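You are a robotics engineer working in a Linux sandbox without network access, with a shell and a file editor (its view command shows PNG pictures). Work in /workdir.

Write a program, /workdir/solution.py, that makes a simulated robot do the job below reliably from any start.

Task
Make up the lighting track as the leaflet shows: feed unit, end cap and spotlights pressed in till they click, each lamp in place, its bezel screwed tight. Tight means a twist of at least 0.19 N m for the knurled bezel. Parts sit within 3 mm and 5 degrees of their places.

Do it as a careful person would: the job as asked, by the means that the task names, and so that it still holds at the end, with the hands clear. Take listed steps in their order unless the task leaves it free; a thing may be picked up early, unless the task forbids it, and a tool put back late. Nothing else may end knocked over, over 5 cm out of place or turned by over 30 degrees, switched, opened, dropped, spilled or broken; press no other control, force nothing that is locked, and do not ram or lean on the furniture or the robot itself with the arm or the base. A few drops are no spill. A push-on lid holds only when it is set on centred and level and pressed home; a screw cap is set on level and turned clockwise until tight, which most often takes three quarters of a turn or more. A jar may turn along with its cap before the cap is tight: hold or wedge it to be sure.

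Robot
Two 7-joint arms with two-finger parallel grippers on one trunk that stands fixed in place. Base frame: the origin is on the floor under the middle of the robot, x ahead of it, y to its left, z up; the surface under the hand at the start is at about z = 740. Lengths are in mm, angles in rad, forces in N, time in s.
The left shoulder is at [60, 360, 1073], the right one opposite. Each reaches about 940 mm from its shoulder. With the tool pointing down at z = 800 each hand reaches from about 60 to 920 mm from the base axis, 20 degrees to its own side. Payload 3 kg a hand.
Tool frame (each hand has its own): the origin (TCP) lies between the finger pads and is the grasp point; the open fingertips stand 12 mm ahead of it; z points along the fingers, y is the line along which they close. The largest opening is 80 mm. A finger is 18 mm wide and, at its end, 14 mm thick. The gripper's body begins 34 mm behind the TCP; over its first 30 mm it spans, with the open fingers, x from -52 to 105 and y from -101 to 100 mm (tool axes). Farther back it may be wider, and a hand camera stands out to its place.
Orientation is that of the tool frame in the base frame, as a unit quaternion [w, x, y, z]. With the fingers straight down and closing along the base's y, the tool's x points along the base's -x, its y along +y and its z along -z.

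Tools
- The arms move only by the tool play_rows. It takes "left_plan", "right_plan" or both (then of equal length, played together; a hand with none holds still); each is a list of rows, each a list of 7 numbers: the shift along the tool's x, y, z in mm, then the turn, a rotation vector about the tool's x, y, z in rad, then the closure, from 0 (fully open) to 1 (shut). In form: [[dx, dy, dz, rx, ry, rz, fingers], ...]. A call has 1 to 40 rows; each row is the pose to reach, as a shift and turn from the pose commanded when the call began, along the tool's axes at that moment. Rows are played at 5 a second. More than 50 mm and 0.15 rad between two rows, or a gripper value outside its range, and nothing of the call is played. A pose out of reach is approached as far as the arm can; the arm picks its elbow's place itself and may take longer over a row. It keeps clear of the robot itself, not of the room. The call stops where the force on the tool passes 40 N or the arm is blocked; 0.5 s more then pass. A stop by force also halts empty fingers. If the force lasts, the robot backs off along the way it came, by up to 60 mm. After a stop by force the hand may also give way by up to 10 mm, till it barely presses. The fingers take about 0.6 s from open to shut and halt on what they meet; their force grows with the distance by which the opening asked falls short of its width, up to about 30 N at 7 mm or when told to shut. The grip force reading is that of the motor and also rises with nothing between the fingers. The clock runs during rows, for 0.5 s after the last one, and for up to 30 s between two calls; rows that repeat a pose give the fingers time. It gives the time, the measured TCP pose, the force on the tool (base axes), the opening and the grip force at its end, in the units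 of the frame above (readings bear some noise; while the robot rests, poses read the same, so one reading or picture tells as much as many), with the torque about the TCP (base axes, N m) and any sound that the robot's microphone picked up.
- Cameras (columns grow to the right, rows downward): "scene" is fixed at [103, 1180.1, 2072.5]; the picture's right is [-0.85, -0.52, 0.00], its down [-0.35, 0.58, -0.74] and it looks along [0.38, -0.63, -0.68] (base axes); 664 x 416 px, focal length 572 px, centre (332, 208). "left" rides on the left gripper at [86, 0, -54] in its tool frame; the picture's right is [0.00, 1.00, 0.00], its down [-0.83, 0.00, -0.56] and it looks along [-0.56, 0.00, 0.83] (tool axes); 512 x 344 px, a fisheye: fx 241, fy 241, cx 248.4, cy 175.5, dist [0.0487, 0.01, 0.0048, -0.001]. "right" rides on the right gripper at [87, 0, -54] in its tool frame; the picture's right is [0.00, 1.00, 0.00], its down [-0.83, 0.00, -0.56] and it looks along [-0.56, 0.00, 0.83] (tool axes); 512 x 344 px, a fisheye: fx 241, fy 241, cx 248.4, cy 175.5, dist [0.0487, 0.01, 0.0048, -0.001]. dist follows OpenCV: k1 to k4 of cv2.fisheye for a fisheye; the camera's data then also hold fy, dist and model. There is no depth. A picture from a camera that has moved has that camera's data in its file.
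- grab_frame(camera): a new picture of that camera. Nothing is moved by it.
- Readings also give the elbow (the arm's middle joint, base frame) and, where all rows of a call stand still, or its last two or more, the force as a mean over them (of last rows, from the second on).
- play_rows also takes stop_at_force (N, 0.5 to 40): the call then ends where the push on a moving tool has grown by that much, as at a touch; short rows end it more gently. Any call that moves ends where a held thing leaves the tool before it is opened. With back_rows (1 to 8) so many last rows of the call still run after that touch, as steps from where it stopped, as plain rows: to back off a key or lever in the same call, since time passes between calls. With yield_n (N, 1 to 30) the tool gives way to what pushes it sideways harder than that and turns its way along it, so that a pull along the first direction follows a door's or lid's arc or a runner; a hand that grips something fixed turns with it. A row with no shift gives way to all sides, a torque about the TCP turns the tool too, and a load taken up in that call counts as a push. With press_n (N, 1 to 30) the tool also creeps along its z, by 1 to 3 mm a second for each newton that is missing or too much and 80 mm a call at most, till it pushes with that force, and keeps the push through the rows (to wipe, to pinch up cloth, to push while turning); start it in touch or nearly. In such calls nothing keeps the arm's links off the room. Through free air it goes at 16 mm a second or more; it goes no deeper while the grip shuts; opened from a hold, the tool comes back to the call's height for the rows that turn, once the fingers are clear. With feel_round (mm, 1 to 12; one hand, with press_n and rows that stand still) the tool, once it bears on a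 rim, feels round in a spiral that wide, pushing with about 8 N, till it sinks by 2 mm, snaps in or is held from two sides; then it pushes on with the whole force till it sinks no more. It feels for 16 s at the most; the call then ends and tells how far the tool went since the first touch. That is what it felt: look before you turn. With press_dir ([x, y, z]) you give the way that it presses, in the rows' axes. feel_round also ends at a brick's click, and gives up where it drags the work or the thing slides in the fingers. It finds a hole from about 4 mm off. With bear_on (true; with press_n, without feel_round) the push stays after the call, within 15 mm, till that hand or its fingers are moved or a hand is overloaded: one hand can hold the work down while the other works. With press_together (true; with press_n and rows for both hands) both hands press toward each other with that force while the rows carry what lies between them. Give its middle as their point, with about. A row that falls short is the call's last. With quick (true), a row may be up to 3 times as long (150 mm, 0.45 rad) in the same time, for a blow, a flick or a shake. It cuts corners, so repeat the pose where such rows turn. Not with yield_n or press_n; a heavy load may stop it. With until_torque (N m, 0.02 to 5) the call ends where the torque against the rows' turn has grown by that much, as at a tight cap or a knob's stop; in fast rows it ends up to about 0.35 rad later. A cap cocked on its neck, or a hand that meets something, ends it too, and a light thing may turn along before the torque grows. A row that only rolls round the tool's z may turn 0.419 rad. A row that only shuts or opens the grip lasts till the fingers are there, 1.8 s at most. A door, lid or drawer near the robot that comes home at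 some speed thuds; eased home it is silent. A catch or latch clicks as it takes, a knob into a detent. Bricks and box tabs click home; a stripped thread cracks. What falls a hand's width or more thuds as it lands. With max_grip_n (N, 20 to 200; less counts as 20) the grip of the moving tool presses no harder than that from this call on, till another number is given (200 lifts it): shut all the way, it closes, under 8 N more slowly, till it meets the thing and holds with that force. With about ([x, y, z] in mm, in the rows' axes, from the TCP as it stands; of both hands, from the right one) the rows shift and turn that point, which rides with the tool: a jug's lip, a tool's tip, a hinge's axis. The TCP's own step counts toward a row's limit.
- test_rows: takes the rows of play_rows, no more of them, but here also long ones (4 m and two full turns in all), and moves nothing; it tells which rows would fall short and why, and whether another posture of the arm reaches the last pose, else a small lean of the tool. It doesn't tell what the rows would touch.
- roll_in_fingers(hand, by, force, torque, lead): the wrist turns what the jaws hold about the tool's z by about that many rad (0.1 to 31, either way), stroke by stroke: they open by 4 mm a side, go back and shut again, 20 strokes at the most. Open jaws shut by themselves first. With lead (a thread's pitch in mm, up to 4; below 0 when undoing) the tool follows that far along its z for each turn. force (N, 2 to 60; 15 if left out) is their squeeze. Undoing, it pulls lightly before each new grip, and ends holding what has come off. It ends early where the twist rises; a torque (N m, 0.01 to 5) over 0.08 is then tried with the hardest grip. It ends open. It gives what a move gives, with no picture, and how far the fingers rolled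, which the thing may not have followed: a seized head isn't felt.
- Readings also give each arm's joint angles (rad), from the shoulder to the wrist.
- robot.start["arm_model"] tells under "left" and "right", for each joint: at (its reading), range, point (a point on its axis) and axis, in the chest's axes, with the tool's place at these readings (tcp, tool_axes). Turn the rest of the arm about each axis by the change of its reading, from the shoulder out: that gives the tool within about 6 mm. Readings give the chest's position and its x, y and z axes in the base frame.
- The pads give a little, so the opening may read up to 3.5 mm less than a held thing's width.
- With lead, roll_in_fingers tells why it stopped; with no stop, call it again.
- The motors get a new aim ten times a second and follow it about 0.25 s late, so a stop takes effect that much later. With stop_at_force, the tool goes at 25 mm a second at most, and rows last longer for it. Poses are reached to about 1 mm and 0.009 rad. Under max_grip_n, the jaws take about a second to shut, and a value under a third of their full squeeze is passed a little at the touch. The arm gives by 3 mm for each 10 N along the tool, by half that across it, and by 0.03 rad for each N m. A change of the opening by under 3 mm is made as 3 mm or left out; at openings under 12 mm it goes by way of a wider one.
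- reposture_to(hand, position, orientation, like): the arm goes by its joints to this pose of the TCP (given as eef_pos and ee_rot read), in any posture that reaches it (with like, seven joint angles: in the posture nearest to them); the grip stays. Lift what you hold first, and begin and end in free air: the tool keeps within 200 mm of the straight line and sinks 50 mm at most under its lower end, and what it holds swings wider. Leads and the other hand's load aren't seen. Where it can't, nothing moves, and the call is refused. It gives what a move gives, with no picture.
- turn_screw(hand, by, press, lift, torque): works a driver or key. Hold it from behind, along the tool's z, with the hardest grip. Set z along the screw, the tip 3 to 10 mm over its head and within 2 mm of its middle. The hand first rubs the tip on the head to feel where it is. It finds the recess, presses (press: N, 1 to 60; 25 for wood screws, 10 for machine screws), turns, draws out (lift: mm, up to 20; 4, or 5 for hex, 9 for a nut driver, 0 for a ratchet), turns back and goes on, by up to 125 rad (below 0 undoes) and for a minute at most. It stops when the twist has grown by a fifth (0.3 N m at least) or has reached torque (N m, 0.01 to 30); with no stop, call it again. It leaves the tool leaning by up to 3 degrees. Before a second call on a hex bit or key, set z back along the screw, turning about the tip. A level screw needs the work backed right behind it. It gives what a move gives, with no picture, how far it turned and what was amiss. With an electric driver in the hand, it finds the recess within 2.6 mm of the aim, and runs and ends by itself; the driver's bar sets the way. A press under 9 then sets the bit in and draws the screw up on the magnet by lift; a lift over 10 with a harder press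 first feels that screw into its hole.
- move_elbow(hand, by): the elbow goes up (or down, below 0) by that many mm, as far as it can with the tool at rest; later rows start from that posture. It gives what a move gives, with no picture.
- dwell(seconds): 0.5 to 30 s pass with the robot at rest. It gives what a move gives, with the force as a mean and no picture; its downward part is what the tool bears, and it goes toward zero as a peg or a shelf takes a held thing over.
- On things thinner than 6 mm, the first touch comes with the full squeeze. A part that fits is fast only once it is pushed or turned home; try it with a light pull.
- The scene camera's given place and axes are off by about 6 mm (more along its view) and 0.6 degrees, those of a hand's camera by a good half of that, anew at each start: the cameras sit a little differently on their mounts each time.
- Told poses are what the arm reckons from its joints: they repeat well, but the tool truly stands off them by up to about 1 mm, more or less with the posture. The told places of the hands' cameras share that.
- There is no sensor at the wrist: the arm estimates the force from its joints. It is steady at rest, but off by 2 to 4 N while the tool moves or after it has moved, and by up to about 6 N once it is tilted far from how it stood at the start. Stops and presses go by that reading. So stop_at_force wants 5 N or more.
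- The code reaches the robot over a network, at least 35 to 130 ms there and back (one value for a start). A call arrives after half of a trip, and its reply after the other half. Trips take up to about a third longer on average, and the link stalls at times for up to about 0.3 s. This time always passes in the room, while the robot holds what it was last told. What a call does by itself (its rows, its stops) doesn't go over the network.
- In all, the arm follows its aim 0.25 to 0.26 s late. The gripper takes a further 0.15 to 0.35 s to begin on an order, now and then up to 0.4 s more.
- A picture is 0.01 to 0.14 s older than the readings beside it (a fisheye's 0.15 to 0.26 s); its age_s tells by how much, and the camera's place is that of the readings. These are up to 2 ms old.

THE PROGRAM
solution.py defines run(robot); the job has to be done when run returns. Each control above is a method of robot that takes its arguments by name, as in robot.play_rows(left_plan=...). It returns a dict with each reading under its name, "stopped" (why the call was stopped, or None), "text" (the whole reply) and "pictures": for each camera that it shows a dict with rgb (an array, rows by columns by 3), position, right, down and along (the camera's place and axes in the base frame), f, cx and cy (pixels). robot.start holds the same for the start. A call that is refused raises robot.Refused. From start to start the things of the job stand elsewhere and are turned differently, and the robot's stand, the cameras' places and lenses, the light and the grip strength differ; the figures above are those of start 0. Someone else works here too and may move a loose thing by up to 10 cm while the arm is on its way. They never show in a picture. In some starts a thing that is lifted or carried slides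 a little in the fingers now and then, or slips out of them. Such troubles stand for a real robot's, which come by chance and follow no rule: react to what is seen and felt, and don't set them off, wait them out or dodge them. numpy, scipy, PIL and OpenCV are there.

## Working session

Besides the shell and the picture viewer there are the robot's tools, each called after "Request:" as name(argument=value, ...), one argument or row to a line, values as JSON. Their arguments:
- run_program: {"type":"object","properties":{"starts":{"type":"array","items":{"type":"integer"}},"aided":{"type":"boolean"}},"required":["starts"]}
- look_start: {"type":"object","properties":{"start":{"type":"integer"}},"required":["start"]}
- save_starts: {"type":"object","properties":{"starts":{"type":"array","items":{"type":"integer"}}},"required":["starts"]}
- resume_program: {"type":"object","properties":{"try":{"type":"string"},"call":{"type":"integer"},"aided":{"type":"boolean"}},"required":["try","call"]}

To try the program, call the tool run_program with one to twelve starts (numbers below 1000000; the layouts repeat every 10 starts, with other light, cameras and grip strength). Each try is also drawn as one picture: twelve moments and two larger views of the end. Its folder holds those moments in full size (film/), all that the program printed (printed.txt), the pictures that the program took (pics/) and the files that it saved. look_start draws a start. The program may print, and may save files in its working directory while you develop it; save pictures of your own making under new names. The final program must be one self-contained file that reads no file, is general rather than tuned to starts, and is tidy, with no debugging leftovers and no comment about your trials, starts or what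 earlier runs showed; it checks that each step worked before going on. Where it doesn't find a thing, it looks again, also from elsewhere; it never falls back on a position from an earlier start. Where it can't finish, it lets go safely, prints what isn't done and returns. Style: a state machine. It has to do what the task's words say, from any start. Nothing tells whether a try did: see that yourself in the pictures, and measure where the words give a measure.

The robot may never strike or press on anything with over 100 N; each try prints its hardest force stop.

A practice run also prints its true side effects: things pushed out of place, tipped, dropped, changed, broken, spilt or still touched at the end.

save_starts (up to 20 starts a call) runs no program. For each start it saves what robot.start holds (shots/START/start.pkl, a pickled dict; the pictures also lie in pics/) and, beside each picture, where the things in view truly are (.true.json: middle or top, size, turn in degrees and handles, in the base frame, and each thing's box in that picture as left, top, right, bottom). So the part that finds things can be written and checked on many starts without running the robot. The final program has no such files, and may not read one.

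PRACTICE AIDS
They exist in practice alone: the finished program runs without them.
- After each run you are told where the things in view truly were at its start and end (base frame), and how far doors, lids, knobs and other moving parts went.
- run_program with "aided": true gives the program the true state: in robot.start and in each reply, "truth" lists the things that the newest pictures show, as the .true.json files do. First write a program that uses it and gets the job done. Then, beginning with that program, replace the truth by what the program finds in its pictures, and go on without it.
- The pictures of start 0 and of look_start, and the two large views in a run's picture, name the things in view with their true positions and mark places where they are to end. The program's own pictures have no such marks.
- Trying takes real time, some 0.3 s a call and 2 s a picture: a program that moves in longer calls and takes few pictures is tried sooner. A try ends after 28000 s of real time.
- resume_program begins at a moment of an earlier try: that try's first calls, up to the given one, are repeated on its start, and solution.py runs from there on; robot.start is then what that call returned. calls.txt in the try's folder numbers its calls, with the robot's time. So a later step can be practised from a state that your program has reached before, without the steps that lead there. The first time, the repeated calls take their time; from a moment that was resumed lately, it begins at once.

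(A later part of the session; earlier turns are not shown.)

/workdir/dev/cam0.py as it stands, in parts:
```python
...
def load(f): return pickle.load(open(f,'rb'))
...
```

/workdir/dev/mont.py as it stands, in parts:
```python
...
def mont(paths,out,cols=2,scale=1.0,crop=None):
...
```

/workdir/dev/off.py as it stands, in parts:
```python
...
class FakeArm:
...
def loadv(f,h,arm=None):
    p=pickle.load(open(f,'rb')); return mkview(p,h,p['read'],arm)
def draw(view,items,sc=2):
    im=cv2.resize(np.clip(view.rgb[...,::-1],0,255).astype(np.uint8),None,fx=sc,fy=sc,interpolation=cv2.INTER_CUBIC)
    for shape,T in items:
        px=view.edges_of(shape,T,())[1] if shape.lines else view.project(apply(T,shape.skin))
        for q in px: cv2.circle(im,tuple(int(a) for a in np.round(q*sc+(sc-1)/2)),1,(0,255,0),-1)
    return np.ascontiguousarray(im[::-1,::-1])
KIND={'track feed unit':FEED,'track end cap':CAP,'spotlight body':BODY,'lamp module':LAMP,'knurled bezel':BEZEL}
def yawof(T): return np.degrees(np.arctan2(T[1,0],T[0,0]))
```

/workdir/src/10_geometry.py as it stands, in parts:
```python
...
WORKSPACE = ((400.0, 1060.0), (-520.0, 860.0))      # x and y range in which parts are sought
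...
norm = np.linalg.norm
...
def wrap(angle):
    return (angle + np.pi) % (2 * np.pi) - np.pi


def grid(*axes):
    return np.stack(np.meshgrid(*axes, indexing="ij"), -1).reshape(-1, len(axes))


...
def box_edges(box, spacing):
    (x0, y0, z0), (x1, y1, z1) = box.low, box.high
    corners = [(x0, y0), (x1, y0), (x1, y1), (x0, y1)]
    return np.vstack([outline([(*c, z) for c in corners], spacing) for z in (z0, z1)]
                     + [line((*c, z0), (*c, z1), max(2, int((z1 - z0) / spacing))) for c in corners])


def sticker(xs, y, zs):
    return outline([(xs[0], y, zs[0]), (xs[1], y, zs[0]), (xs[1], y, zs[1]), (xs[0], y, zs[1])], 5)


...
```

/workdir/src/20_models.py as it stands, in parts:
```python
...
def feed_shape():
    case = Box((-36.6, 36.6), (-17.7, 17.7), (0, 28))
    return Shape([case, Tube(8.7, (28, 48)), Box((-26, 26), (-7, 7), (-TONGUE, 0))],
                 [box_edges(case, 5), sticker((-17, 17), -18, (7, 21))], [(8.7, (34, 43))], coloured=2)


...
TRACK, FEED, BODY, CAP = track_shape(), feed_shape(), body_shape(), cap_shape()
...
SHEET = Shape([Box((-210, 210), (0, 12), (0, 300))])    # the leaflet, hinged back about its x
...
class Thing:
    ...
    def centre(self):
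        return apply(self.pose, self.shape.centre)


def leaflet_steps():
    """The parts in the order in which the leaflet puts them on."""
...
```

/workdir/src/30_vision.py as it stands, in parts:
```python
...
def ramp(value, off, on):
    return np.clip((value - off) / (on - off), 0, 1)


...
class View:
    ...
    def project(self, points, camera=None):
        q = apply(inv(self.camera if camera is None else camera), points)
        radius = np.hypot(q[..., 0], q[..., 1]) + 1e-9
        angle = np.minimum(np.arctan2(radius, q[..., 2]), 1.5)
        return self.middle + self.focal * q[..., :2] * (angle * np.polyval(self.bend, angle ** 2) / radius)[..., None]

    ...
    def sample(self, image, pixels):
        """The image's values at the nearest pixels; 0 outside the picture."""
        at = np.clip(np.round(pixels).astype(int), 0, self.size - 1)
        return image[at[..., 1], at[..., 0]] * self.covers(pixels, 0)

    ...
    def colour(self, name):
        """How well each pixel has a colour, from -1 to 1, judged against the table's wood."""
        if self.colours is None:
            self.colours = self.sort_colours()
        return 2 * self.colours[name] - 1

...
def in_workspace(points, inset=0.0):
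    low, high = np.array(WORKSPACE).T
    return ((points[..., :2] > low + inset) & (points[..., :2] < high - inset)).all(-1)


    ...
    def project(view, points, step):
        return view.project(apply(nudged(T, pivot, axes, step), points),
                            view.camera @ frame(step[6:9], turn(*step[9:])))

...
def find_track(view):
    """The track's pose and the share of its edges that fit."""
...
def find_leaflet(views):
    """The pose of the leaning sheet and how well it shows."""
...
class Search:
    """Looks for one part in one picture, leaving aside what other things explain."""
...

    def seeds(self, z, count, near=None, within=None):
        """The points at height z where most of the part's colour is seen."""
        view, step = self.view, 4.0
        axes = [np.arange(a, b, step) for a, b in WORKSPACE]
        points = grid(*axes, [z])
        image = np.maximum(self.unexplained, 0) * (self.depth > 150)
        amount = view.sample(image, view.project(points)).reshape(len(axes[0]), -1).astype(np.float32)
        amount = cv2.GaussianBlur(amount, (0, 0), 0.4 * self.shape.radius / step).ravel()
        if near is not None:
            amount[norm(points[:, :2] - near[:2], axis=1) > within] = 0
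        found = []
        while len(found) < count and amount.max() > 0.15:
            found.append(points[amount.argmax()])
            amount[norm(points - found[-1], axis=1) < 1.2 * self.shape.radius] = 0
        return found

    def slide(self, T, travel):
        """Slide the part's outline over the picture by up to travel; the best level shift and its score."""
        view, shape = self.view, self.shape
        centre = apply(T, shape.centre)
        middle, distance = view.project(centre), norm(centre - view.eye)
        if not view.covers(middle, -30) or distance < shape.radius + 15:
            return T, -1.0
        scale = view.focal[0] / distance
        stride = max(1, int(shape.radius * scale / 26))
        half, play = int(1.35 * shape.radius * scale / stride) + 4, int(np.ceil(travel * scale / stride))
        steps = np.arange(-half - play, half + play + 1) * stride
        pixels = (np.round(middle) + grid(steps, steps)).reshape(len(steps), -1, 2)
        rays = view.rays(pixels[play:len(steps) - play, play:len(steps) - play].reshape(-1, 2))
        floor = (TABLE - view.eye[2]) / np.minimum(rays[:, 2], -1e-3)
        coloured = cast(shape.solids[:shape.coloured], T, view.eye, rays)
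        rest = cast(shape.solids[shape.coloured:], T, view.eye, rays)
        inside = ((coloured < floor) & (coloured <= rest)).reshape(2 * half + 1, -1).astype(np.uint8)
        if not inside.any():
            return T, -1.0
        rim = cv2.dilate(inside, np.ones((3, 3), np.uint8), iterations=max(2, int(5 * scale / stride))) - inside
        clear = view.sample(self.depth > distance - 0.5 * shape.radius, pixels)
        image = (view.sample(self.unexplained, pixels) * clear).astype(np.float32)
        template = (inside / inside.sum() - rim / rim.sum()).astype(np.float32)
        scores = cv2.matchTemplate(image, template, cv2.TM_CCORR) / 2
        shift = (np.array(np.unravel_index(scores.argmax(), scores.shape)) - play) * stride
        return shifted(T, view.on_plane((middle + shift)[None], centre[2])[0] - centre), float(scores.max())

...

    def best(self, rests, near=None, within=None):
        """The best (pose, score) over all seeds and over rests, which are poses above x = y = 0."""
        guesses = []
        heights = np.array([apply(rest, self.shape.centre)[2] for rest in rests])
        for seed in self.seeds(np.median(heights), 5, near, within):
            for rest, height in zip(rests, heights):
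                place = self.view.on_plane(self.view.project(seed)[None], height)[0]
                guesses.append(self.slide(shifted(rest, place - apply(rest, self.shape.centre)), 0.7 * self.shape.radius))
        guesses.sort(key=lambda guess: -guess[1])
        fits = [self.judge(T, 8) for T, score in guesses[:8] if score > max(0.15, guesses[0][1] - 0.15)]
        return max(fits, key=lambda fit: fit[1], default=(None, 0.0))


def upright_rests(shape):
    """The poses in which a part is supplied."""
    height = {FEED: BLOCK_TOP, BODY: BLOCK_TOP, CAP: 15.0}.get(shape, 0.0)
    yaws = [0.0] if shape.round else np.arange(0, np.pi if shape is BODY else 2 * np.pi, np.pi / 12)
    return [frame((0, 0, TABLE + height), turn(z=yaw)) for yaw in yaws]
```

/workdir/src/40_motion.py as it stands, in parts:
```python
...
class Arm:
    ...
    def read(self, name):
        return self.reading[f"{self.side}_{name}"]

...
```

View /workdir/v/a.png

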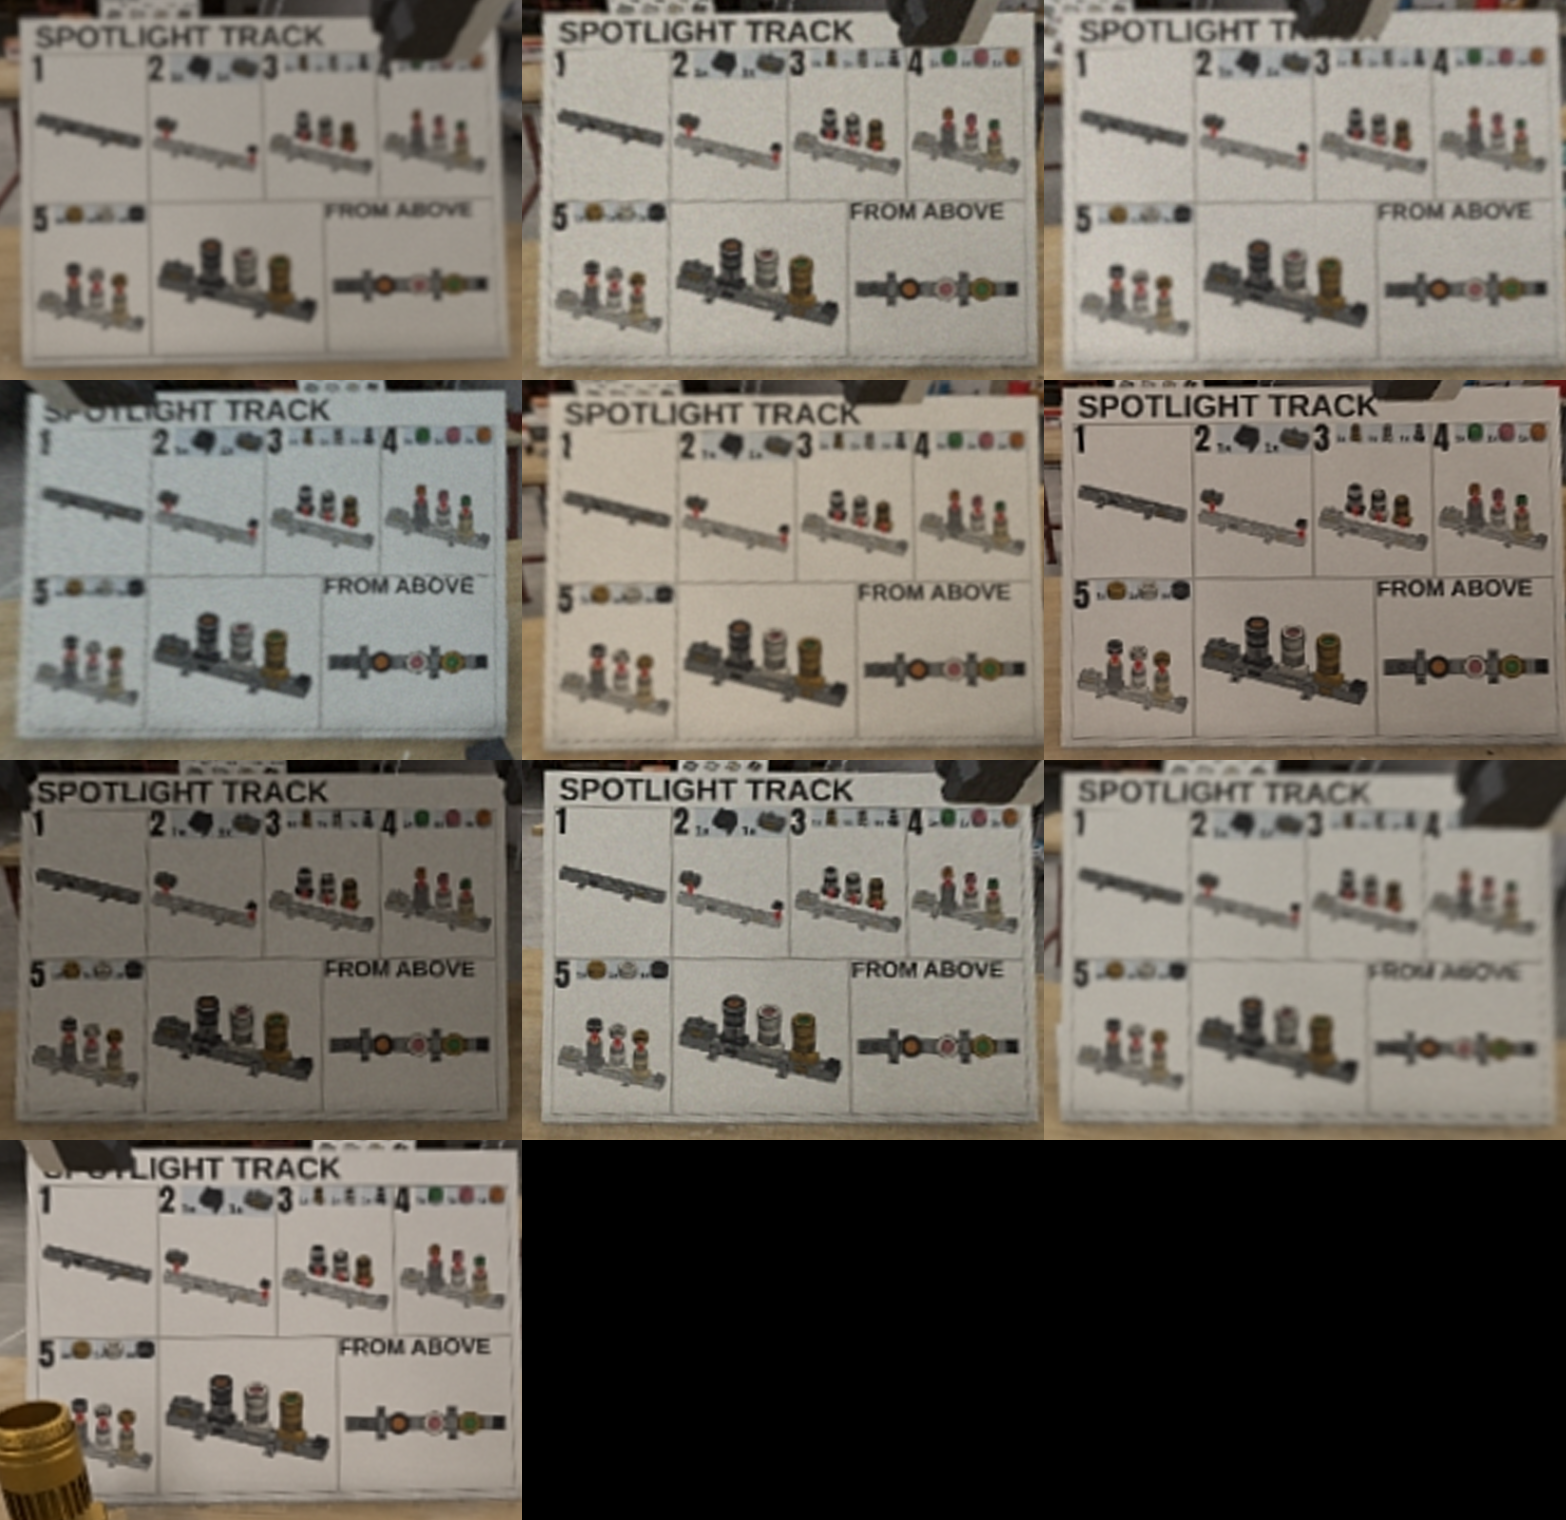

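```bash
cd /workdir; export OMP_NUM_THREADS=1 OPENBLAS_NUM_THREADS=1; cat > dev/t6.py <<'E'
exec(open('/workdir/dev/off.py').read())
ims=[]
for s in map(int,sys.argv[1:]):
    D=f'/workdir/runs/012_start{s}/'; arms={h:FakeArm(h) for h in('left','right')}
    V=[loadv(D+n+'.pkl',h,arms[h]) for n,h in(('l0','left'),('r0','right'),('l2','left'))]; V1=loadv(D+'l1.pkl','left',arms['left'])
    truth={(t['name'],tuple(t['centre'])):t for n in('l0','r0','l2') for t in pickle.load(open(D+n+'.pkl','rb'))['truth']}.values()
    t0=time.time(); T,q=find_track(V[0]); t1=time.time(); L,ql=find_leaflet([V1,V[0]]); t2=time.time()
    known=[Thing('track',TRACK,'grey',pose=T),Thing('leaf',SHEET,'white',pose=L)]
    out=f'{s}: track {T[:3,3]} {yawof(T):.1f} q{q:.2f} |'
    for p in sorted(leaflet_steps(),key=lambda p:(-p.shape.radius,p.colour!='gold')):
        P,sc=max((Search(v,p,known).best(upright_rests(p.shape)) for v in V),key=lambda f:f[1])
        if P is None: out+=f' {p.name}: NONE'; continue
        p.pose=P; known.append(p); t=min((t for t in truth if KIND.get(t['name']) is p.shape),key=lambda t:norm(p.centre()[:2]-t['centre'][:2]))
        e=norm(p.centre()[:2]-t['centre'][:2]); dy=np.degrees(wrap(np.radians(yawof(P)-t['yaw'])*(2 if p.shape is BODY else 1)))/(2 if p.shape is BODY else 1)
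        out+=f" {''.join(w[:2] for w in p.name.split())} {sc:.2f} {e:.0f}"+('' if p.shape.round else f'/{dy:.0f}')
    print(out,f'[{t1-t0:.1f} {t2-t1:.1f} {time.time()-t2:.1f}]',flush=True)
    ims.append(draw(V[2],[(k.shape,k.pose) for k in known[2:]],2)[150:550,250:770])
mont(ims,'/workdir/v/a.png',3,1)
E
python3 dev/t6.py 10 11 12 13 14 15 16 17 18 19
```

```text
10: track [719.13 148.1  737.01] -89.8 q0.92 | gosp 0.86 3/-2 blsp 0.74 11/-5 whsp 0.46 720/75 feun 0.79 6/-0 gobe 0.90 7 blbe 0.81 1 whbe 0.76 1 orla 0.91 1 pila 0.91 1 grla 0.94 5 enca 0.83 6/-0 [1.6 1.3 10.9]
11: track [722.68 143.5  739.41] -89.9 q0.95 | gosp 0.92 6/1 blsp 0.84 9/-3 whsp 0.45 837/69 feun 0.89 5/-180 gobe 0.89 7 blbe 0.90 8 whbe 0.74 3 orla 0.93 6 pila 0.88 8 grla 0.93 6 enca 0.87 5/-4 [1.5 1.0 11.0]
12: track [718.65 153.07 743.34] -89.8 q0.96 | gosp 0.89 5/2 blsp 0.84 5/-3 whsp 0.66 11/1 feun 0.86 6/0 gobe 0.88 3 blbe 0.87 4 whbe 0.69 5 orla 0.90 4 pila 0.91 3 grla 0.95 4 enca 0.88 5/-1 [1.7 1.0 9.9]
13: track [726.09 247.89 737.24] -89.8 q0.94 | gosp 0.92 3/1 blsp 0.80 4/1 whsp 0.83 4/-0 feun 0.89 3/180 gobe 0.93 3 blbe 0.85 1 whbe 0.60 5 orla 0.92 2 pila 0.92 4 grla 0.94 3 enca 0.85 1/-0 [1.6 1.0 9.6]
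14: track [720.45 152.76 740.68] -90.1 q0.95 | gosp 0.91 4/-1 blsp 0.85 3/-1 whsp 0.88 3/-0 feun 0.85 4/-0 gobe 0.88 9 blbe 0.89 9 whbe 0.70 5 orla 0.88 4 pila 0.92 6 grla 0.94 6 enca 0.82 7/0 [1.4 1.0 9.6]
15: track [725.65 144.42 742.52] -90.0 q0.96 | gosp 0.92 5/0 blsp 0.85 5/-1 whsp 0.43 967/48 feun 0.84 3/0 gobe 0.94 12 blbe 0.91 11 whbe 0.64 10 orla 0.91 9 pila 0.91 9 grla 0.94 7 enca 0.87 7/0 [1.4 1.0 9.5]
16: track [725.64 349.82 737.36] -89.9 q0.94 | gosp 0.86 1/0 blsp 0.76 2/-1 whsp 0.85 2/-0 feun 0.80 1/0 gobe 0.92 10 blbe 0.86 2 whbe 0.70 2 orla 0.94 0 pila 0.90 1 grla 0.94 2 enca 0.92 0/-1 [1.3 0.9 9.6]
17: track [723.04 149.46 740.64] -90.2 q0.97 | gosp 0.90 1/-1 blsp 0.82 2/4 whsp 0.44 760/-4 feun 0.82 2/-1 gobe 0.81 2 blbe 0.91 4 whbe 0.67 3 orla 0.94 2 pila 0.92 3 grla 0.94 3 enca 0.87 3/-2 [1.4 1.0 10.6]
18: track [728.62 152.61 735.66] -90.4 q0.95 | gosp 0.84 4/0 blsp 0.77 2/2 whsp 0.49 751/13 feun 0.83 4/-0 gobe 0.83 16 blbe 0.74 13 whbe 0.71 9 orla 0.92 8 pila 0.92 9 grla 0.94 7 enca 0.80 6/-0 [1.3 1.0 9.8]
19: track [725.39 151.24 739.44] -90.1 q0.96 | gosp 0.88 10/-2 blsp 0.81 1/-3 whsp 0.46 718/-85 feun 0.82 1/-180 gobe 0.87 2 blbe 0.89 3 whbe 0.73 4 orla 0.93 3 pila 0.93 2 grla 0.93 7 enca 0.82 1/1 [1.3 1.1 10.2]
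```

View /workdir/v/a.png

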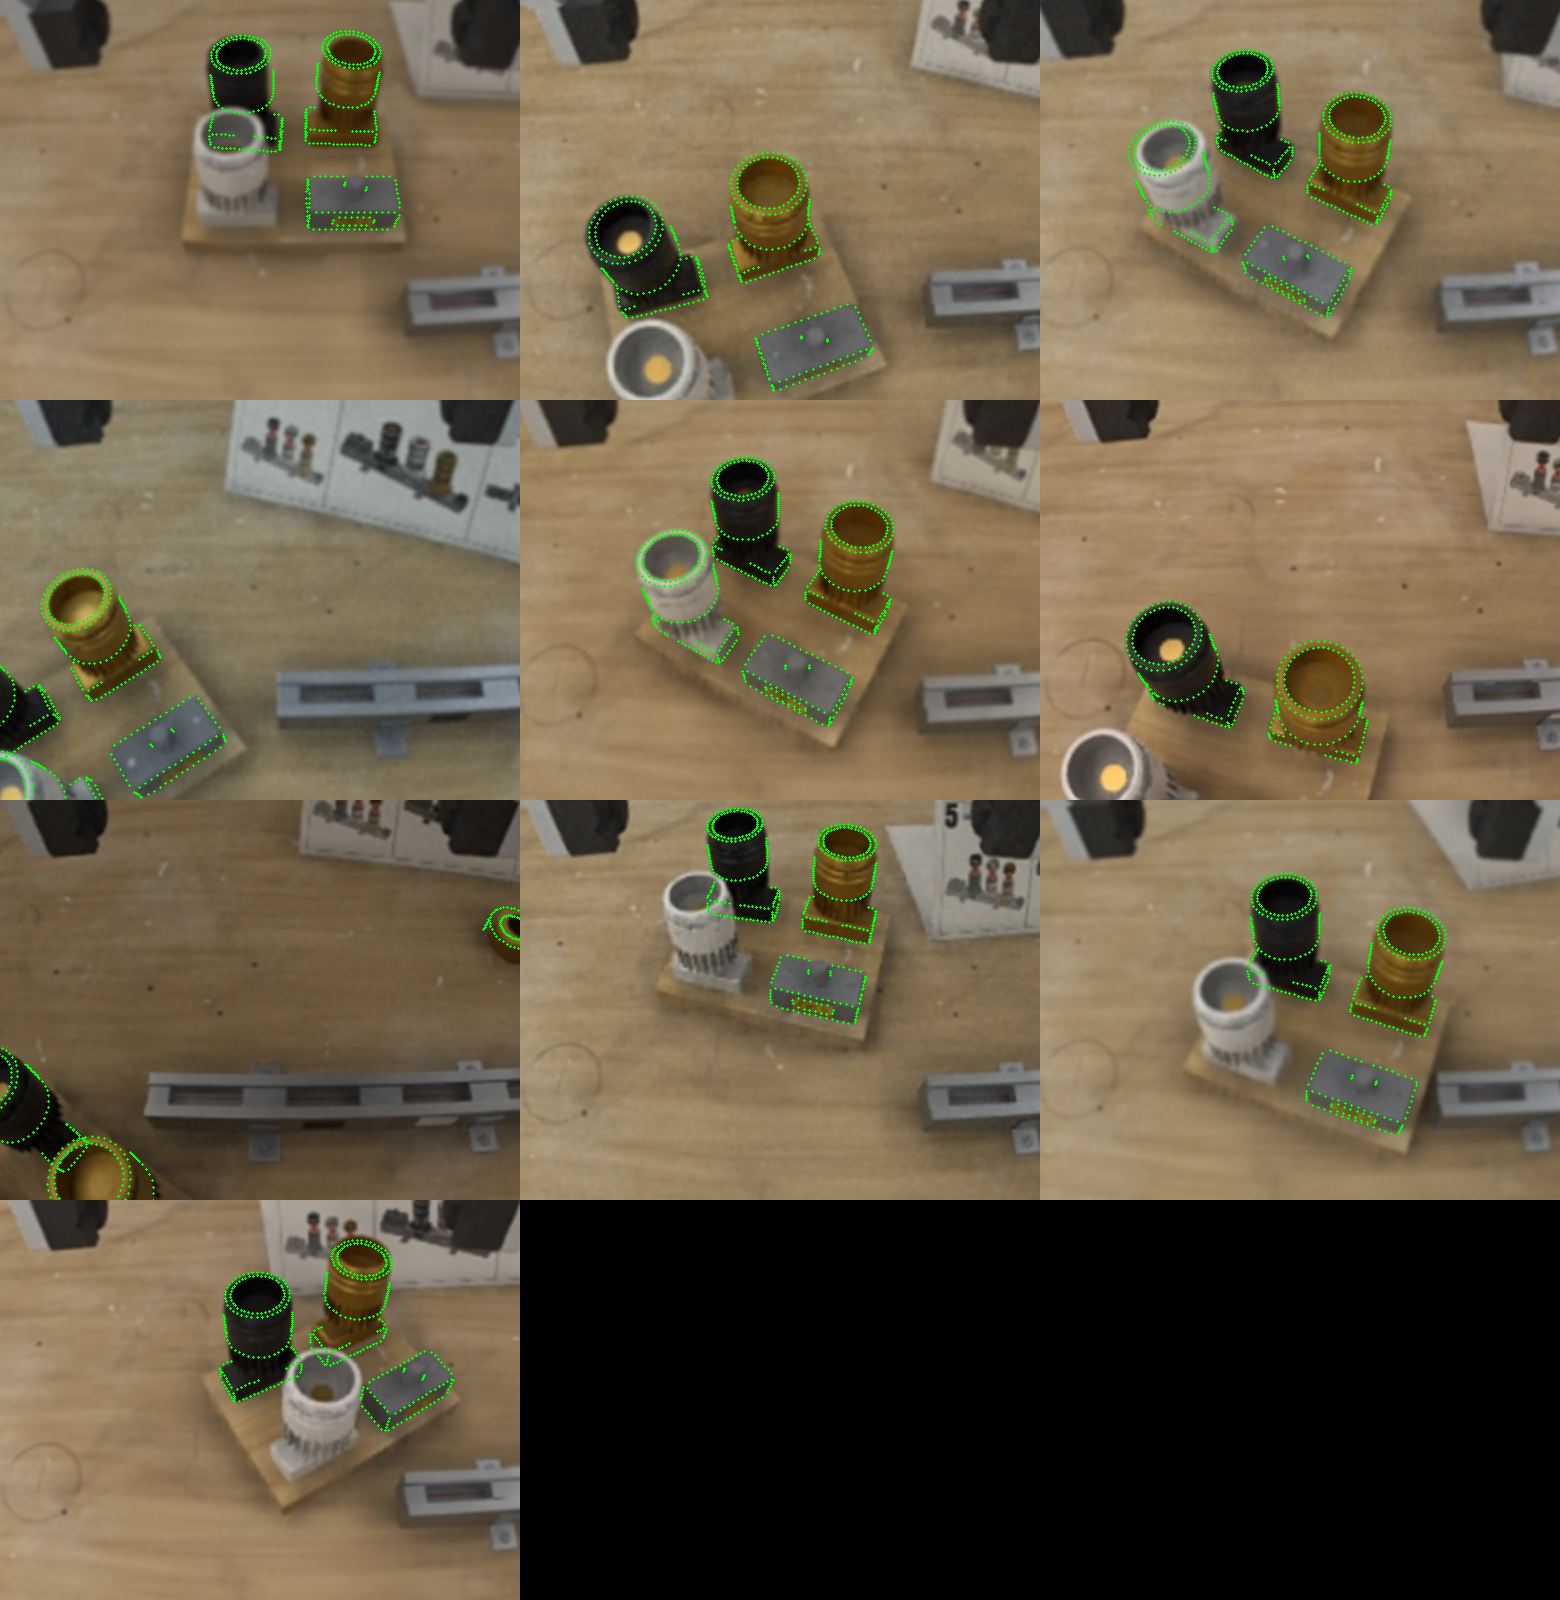

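```bash
cd /workdir; export OMP_NUM_THREADS=1 OPENBLAS_NUM_THREADS=1; cat > dev/t7.py <<'E'
exec(open('/workdir/dev/off.py').read())
ims=[]
for s in (11,13,19,10,16):
    D=f'/workdir/runs/012_start{s}/'
    for n in('l0','l2'):
        v=loadv(D+n+'.pkl','left'); p=pickle.load(open(D+n+'.pkl','rb')); t=[t for t in p['truth'] if 'feed' in t['name']]
        if not t: ims.append(np.zeros((240,320,3),np.uint8)); continue
        c=v.project(np.array(t[0]['centre']))
        ims.append(cv2.resize(cv2.getRectSubPix(p['rgb'][...,::-1].copy(),(80,60),tuple(map(float,c))),None,fx=4,fy=4,interpolation=cv2.INTER_CUBIC)[::-1,::-1])
mont(ims[::2]+ims[1::2],'/workdir/v/a.png',5,1)
E
python3 dev/t7.py
```

```text
(no output)
```

View /workdir/v/a.png

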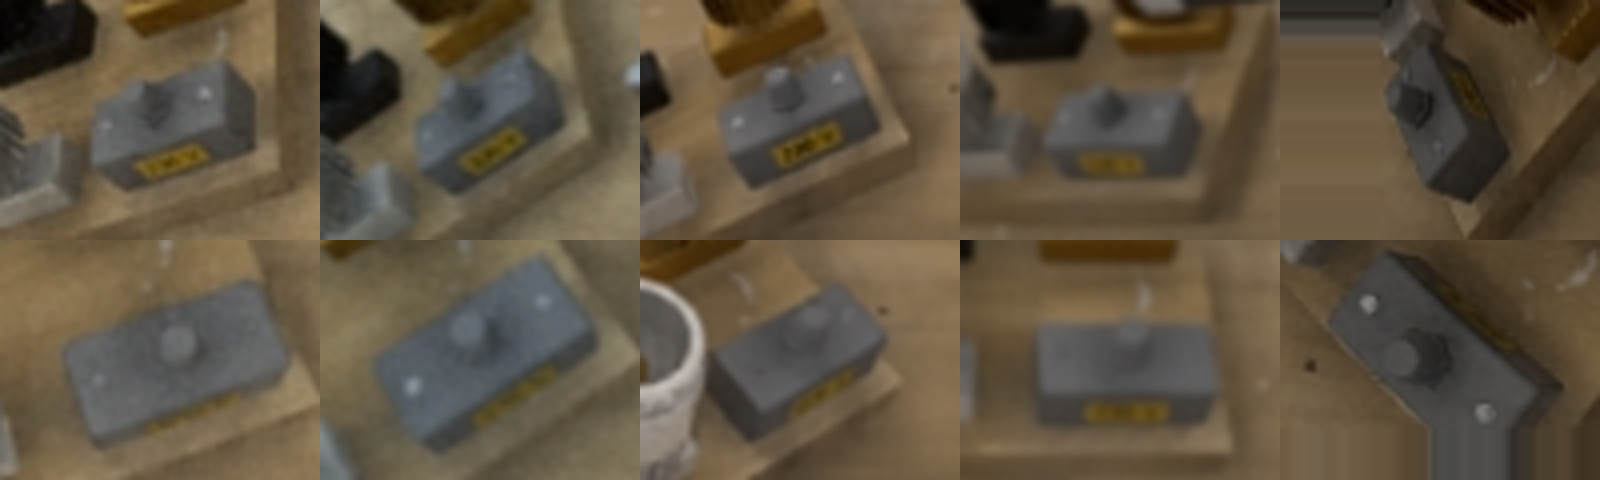

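```bash
cd /workdir; export OMP_NUM_THREADS=1 OPENBLAS_NUM_THREADS=1; python3 - <<'E'
p='src/30_vision.py'; s=open(p).read()
old=s[s.index("    def seeds("):s.index("    def slide(")]
new='''    def seeds(self, z, count):
        """The points at height z where a patch of the part's colour is seen with the table around it."""
        view, step, radius = self.view, 4.0, self.shape.radius
        axes = [np.arange(a - 120, b + 120, step) for a, b in WORKSPACE]
        points = grid(*axes, [z])
        pixels = view.project(points)

        def spread(image, width):
            plan = view.sample(np.maximum(image, 0), pixels).reshape(len(axes[0]), -1).astype(np.float32)
            return cv2.GaussianBlur(plan, (0, 0), width / step).ravel()

        image = self.unexplained * (self.depth > 100)
        amount = ((spread(image, 0.4 * radius) - spread(image, 1.2 * radius)) * in_workspace(points)
                  * ramp(spread(view.colour("wood"), 1.2 * radius), 0.05, 0.25))
        found = []
        while len(found) < count and amount.max() > 0.1:
            found.append(points[amount.argmax()])
            amount[norm(points - found[-1], axis=1) < 1.2 * radius] = 0
        return found

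'''
s=s.replace(old,new).replace("def best(self, rests, near=None, within=None):","def best(self, rests):").replace("self.seeds(np.median(heights), 5, near, within)","self.seeds(np.median(heights), 4)")
s=s.replace("yaws = [0.0] if shape.round else np.arange(0, np.pi if shape is BODY else 2 * np.pi, np.pi / 12)","yaws = [0.0] if shape.round else np.arange(0, 2 * np.pi if shape is CAP else np.pi, np.pi / 12)")
open(p,'w').write(s)
p='src/20_models.py'; s=open(p).read()
s=s.replace("[box_edges(case, 5), sticker((-17, 17), -18, (7, 21))], [(8.7, (34, 43))], coloured=2)","[box_edges(case, 5)] + [sticker((-17, 17), y, (7, 21)) for y in (-18, 18)],\n                 [(8.7, (34, 43))], coloured=2)")
open(p,'w').write(s)
E
sed -i 's/(2 if p.shape is BODY else 1)/(1 if p.shape is CAP else 2)/g' dev/t6.py; python3 dev/t6.py 10 11 12 13 14 15 16 17 18 19
```

```text
10: track [719.13 148.1  737.01] -89.8 q0.92 | gosp 0.86 3/-2 blsp 0.73 11/-5 whsp 0.89 6/-2 feun 0.79 6/-0 gobe 0.90 7 blbe 0.81 1 whbe 0.76 1 orla 0.91 1 pila 0.91 1 grla 0.94 5 enca 0.83 6/-0 [1.6 1.1 10.3]
11: track [722.68 143.5  739.41] -89.9 q0.95 | gosp 0.92 6/1 blsp 0.84 9/-3 whsp 0.83 6/0 feun 0.88 5/1 gobe 0.89 7 blbe 0.90 8 whbe 0.74 3 orla 0.93 6 pila 0.88 8 grla 0.93 6 enca 0.87 5/-4 [1.5 1.0 10.4]
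12: track [718.65 153.07 743.34] -89.8 q0.96 | gosp 0.89 5/2 blsp 0.84 5/-3 whsp 0.86 6/-0 feun 0.86 6/0 gobe 0.88 3 blbe 0.86 4 whbe 0.69 5 orla 0.90 4 pila 0.91 3 grla 0.95 4 enca 0.88 5/-1 [1.4 1.0 10.0]
13: track [726.09 247.89 737.24] -89.8 q0.94 | gosp 0.92 3/1 blsp 0.80 4/1 whsp 0.83 4/-0 feun 0.88 3/-0 gobe 0.93 3 blbe 0.85 1 whbe 0.70 2 orla 0.92 2 pila 0.92 4 grla 0.94 3 enca 0.85 1/-0 [1.3 1.0 9.4]
14: track [720.45 152.76 740.68] -90.1 q0.95 | gosp 0.91 4/-1 blsp 0.85 3/-1 whsp 0.88 3/-0 feun 0.85 4/-0 gobe 0.88 9 blbe 0.89 9 whbe 0.70 5 orla 0.88 4 pila 0.92 6 grla 0.94 6 enca 0.82 7/0 [1.4 1.0 9.4]
15: track [725.65 144.42 742.52] -90.0 q0.96 | gosp 0.92 5/0 blsp 0.85 5/-1 whsp 0.84 4/2 feun 0.84 3/0 gobe 0.94 12 blbe 0.91 11 whbe 0.64 10 orla 0.91 9 pila 0.91 9 grla 0.94 7 enca 0.87 7/0 [1.3 1.0 9.3]
16: track [725.64 349.82 737.36] -89.9 q0.94 | gosp 0.86 1/0 blsp 0.76 2/-1 whsp 0.85 2/-0 feun 0.77 1/1 gobe 0.92 10 blbe 0.86 2 whbe 0.72 1 orla 0.94 0 pila 0.90 1 grla 0.94 2 enca 0.92 0/-1 [1.5 1.0 10.7]
17: track [723.04 149.46 740.64] -90.2 q0.97 | gosp 0.90 1/-1 blsp 0.82 2/4 whsp 0.86 1/-1 feun 0.82 2/-1 gobe 0.81 2 blbe 0.91 4 whbe 0.67 3 orla 0.94 2 pila 0.92 3 grla 0.94 3 enca 0.87 3/-2 [1.5 1.1 11.2]
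18: track [728.62 152.61 735.66] -90.4 q0.95 | gosp 0.84 4/0 blsp 0.77 2/2 whsp 0.87 3/-1 feun 0.83 4/-0 gobe 0.83 17 blbe 0.75 13 whbe 0.71 9 orla 0.92 8 pila 0.92 9 grla 0.94 7 enca 0.81 6/-3 [1.5 1.1 10.3]
19: track [725.39 151.24 739.44] -90.1 q0.96 | gosp 0.88 10/-2 blsp 0.81 1/-3 whsp 0.89 1/0 feun 0.82 2/-0 gobe 0.87 2 blbe 0.89 3 whbe 0.73 3 orla 0.93 3 pila 0.93 2 grla 0.93 7 enca 0.82 1/1 [1.4 1.0 10.1]
```

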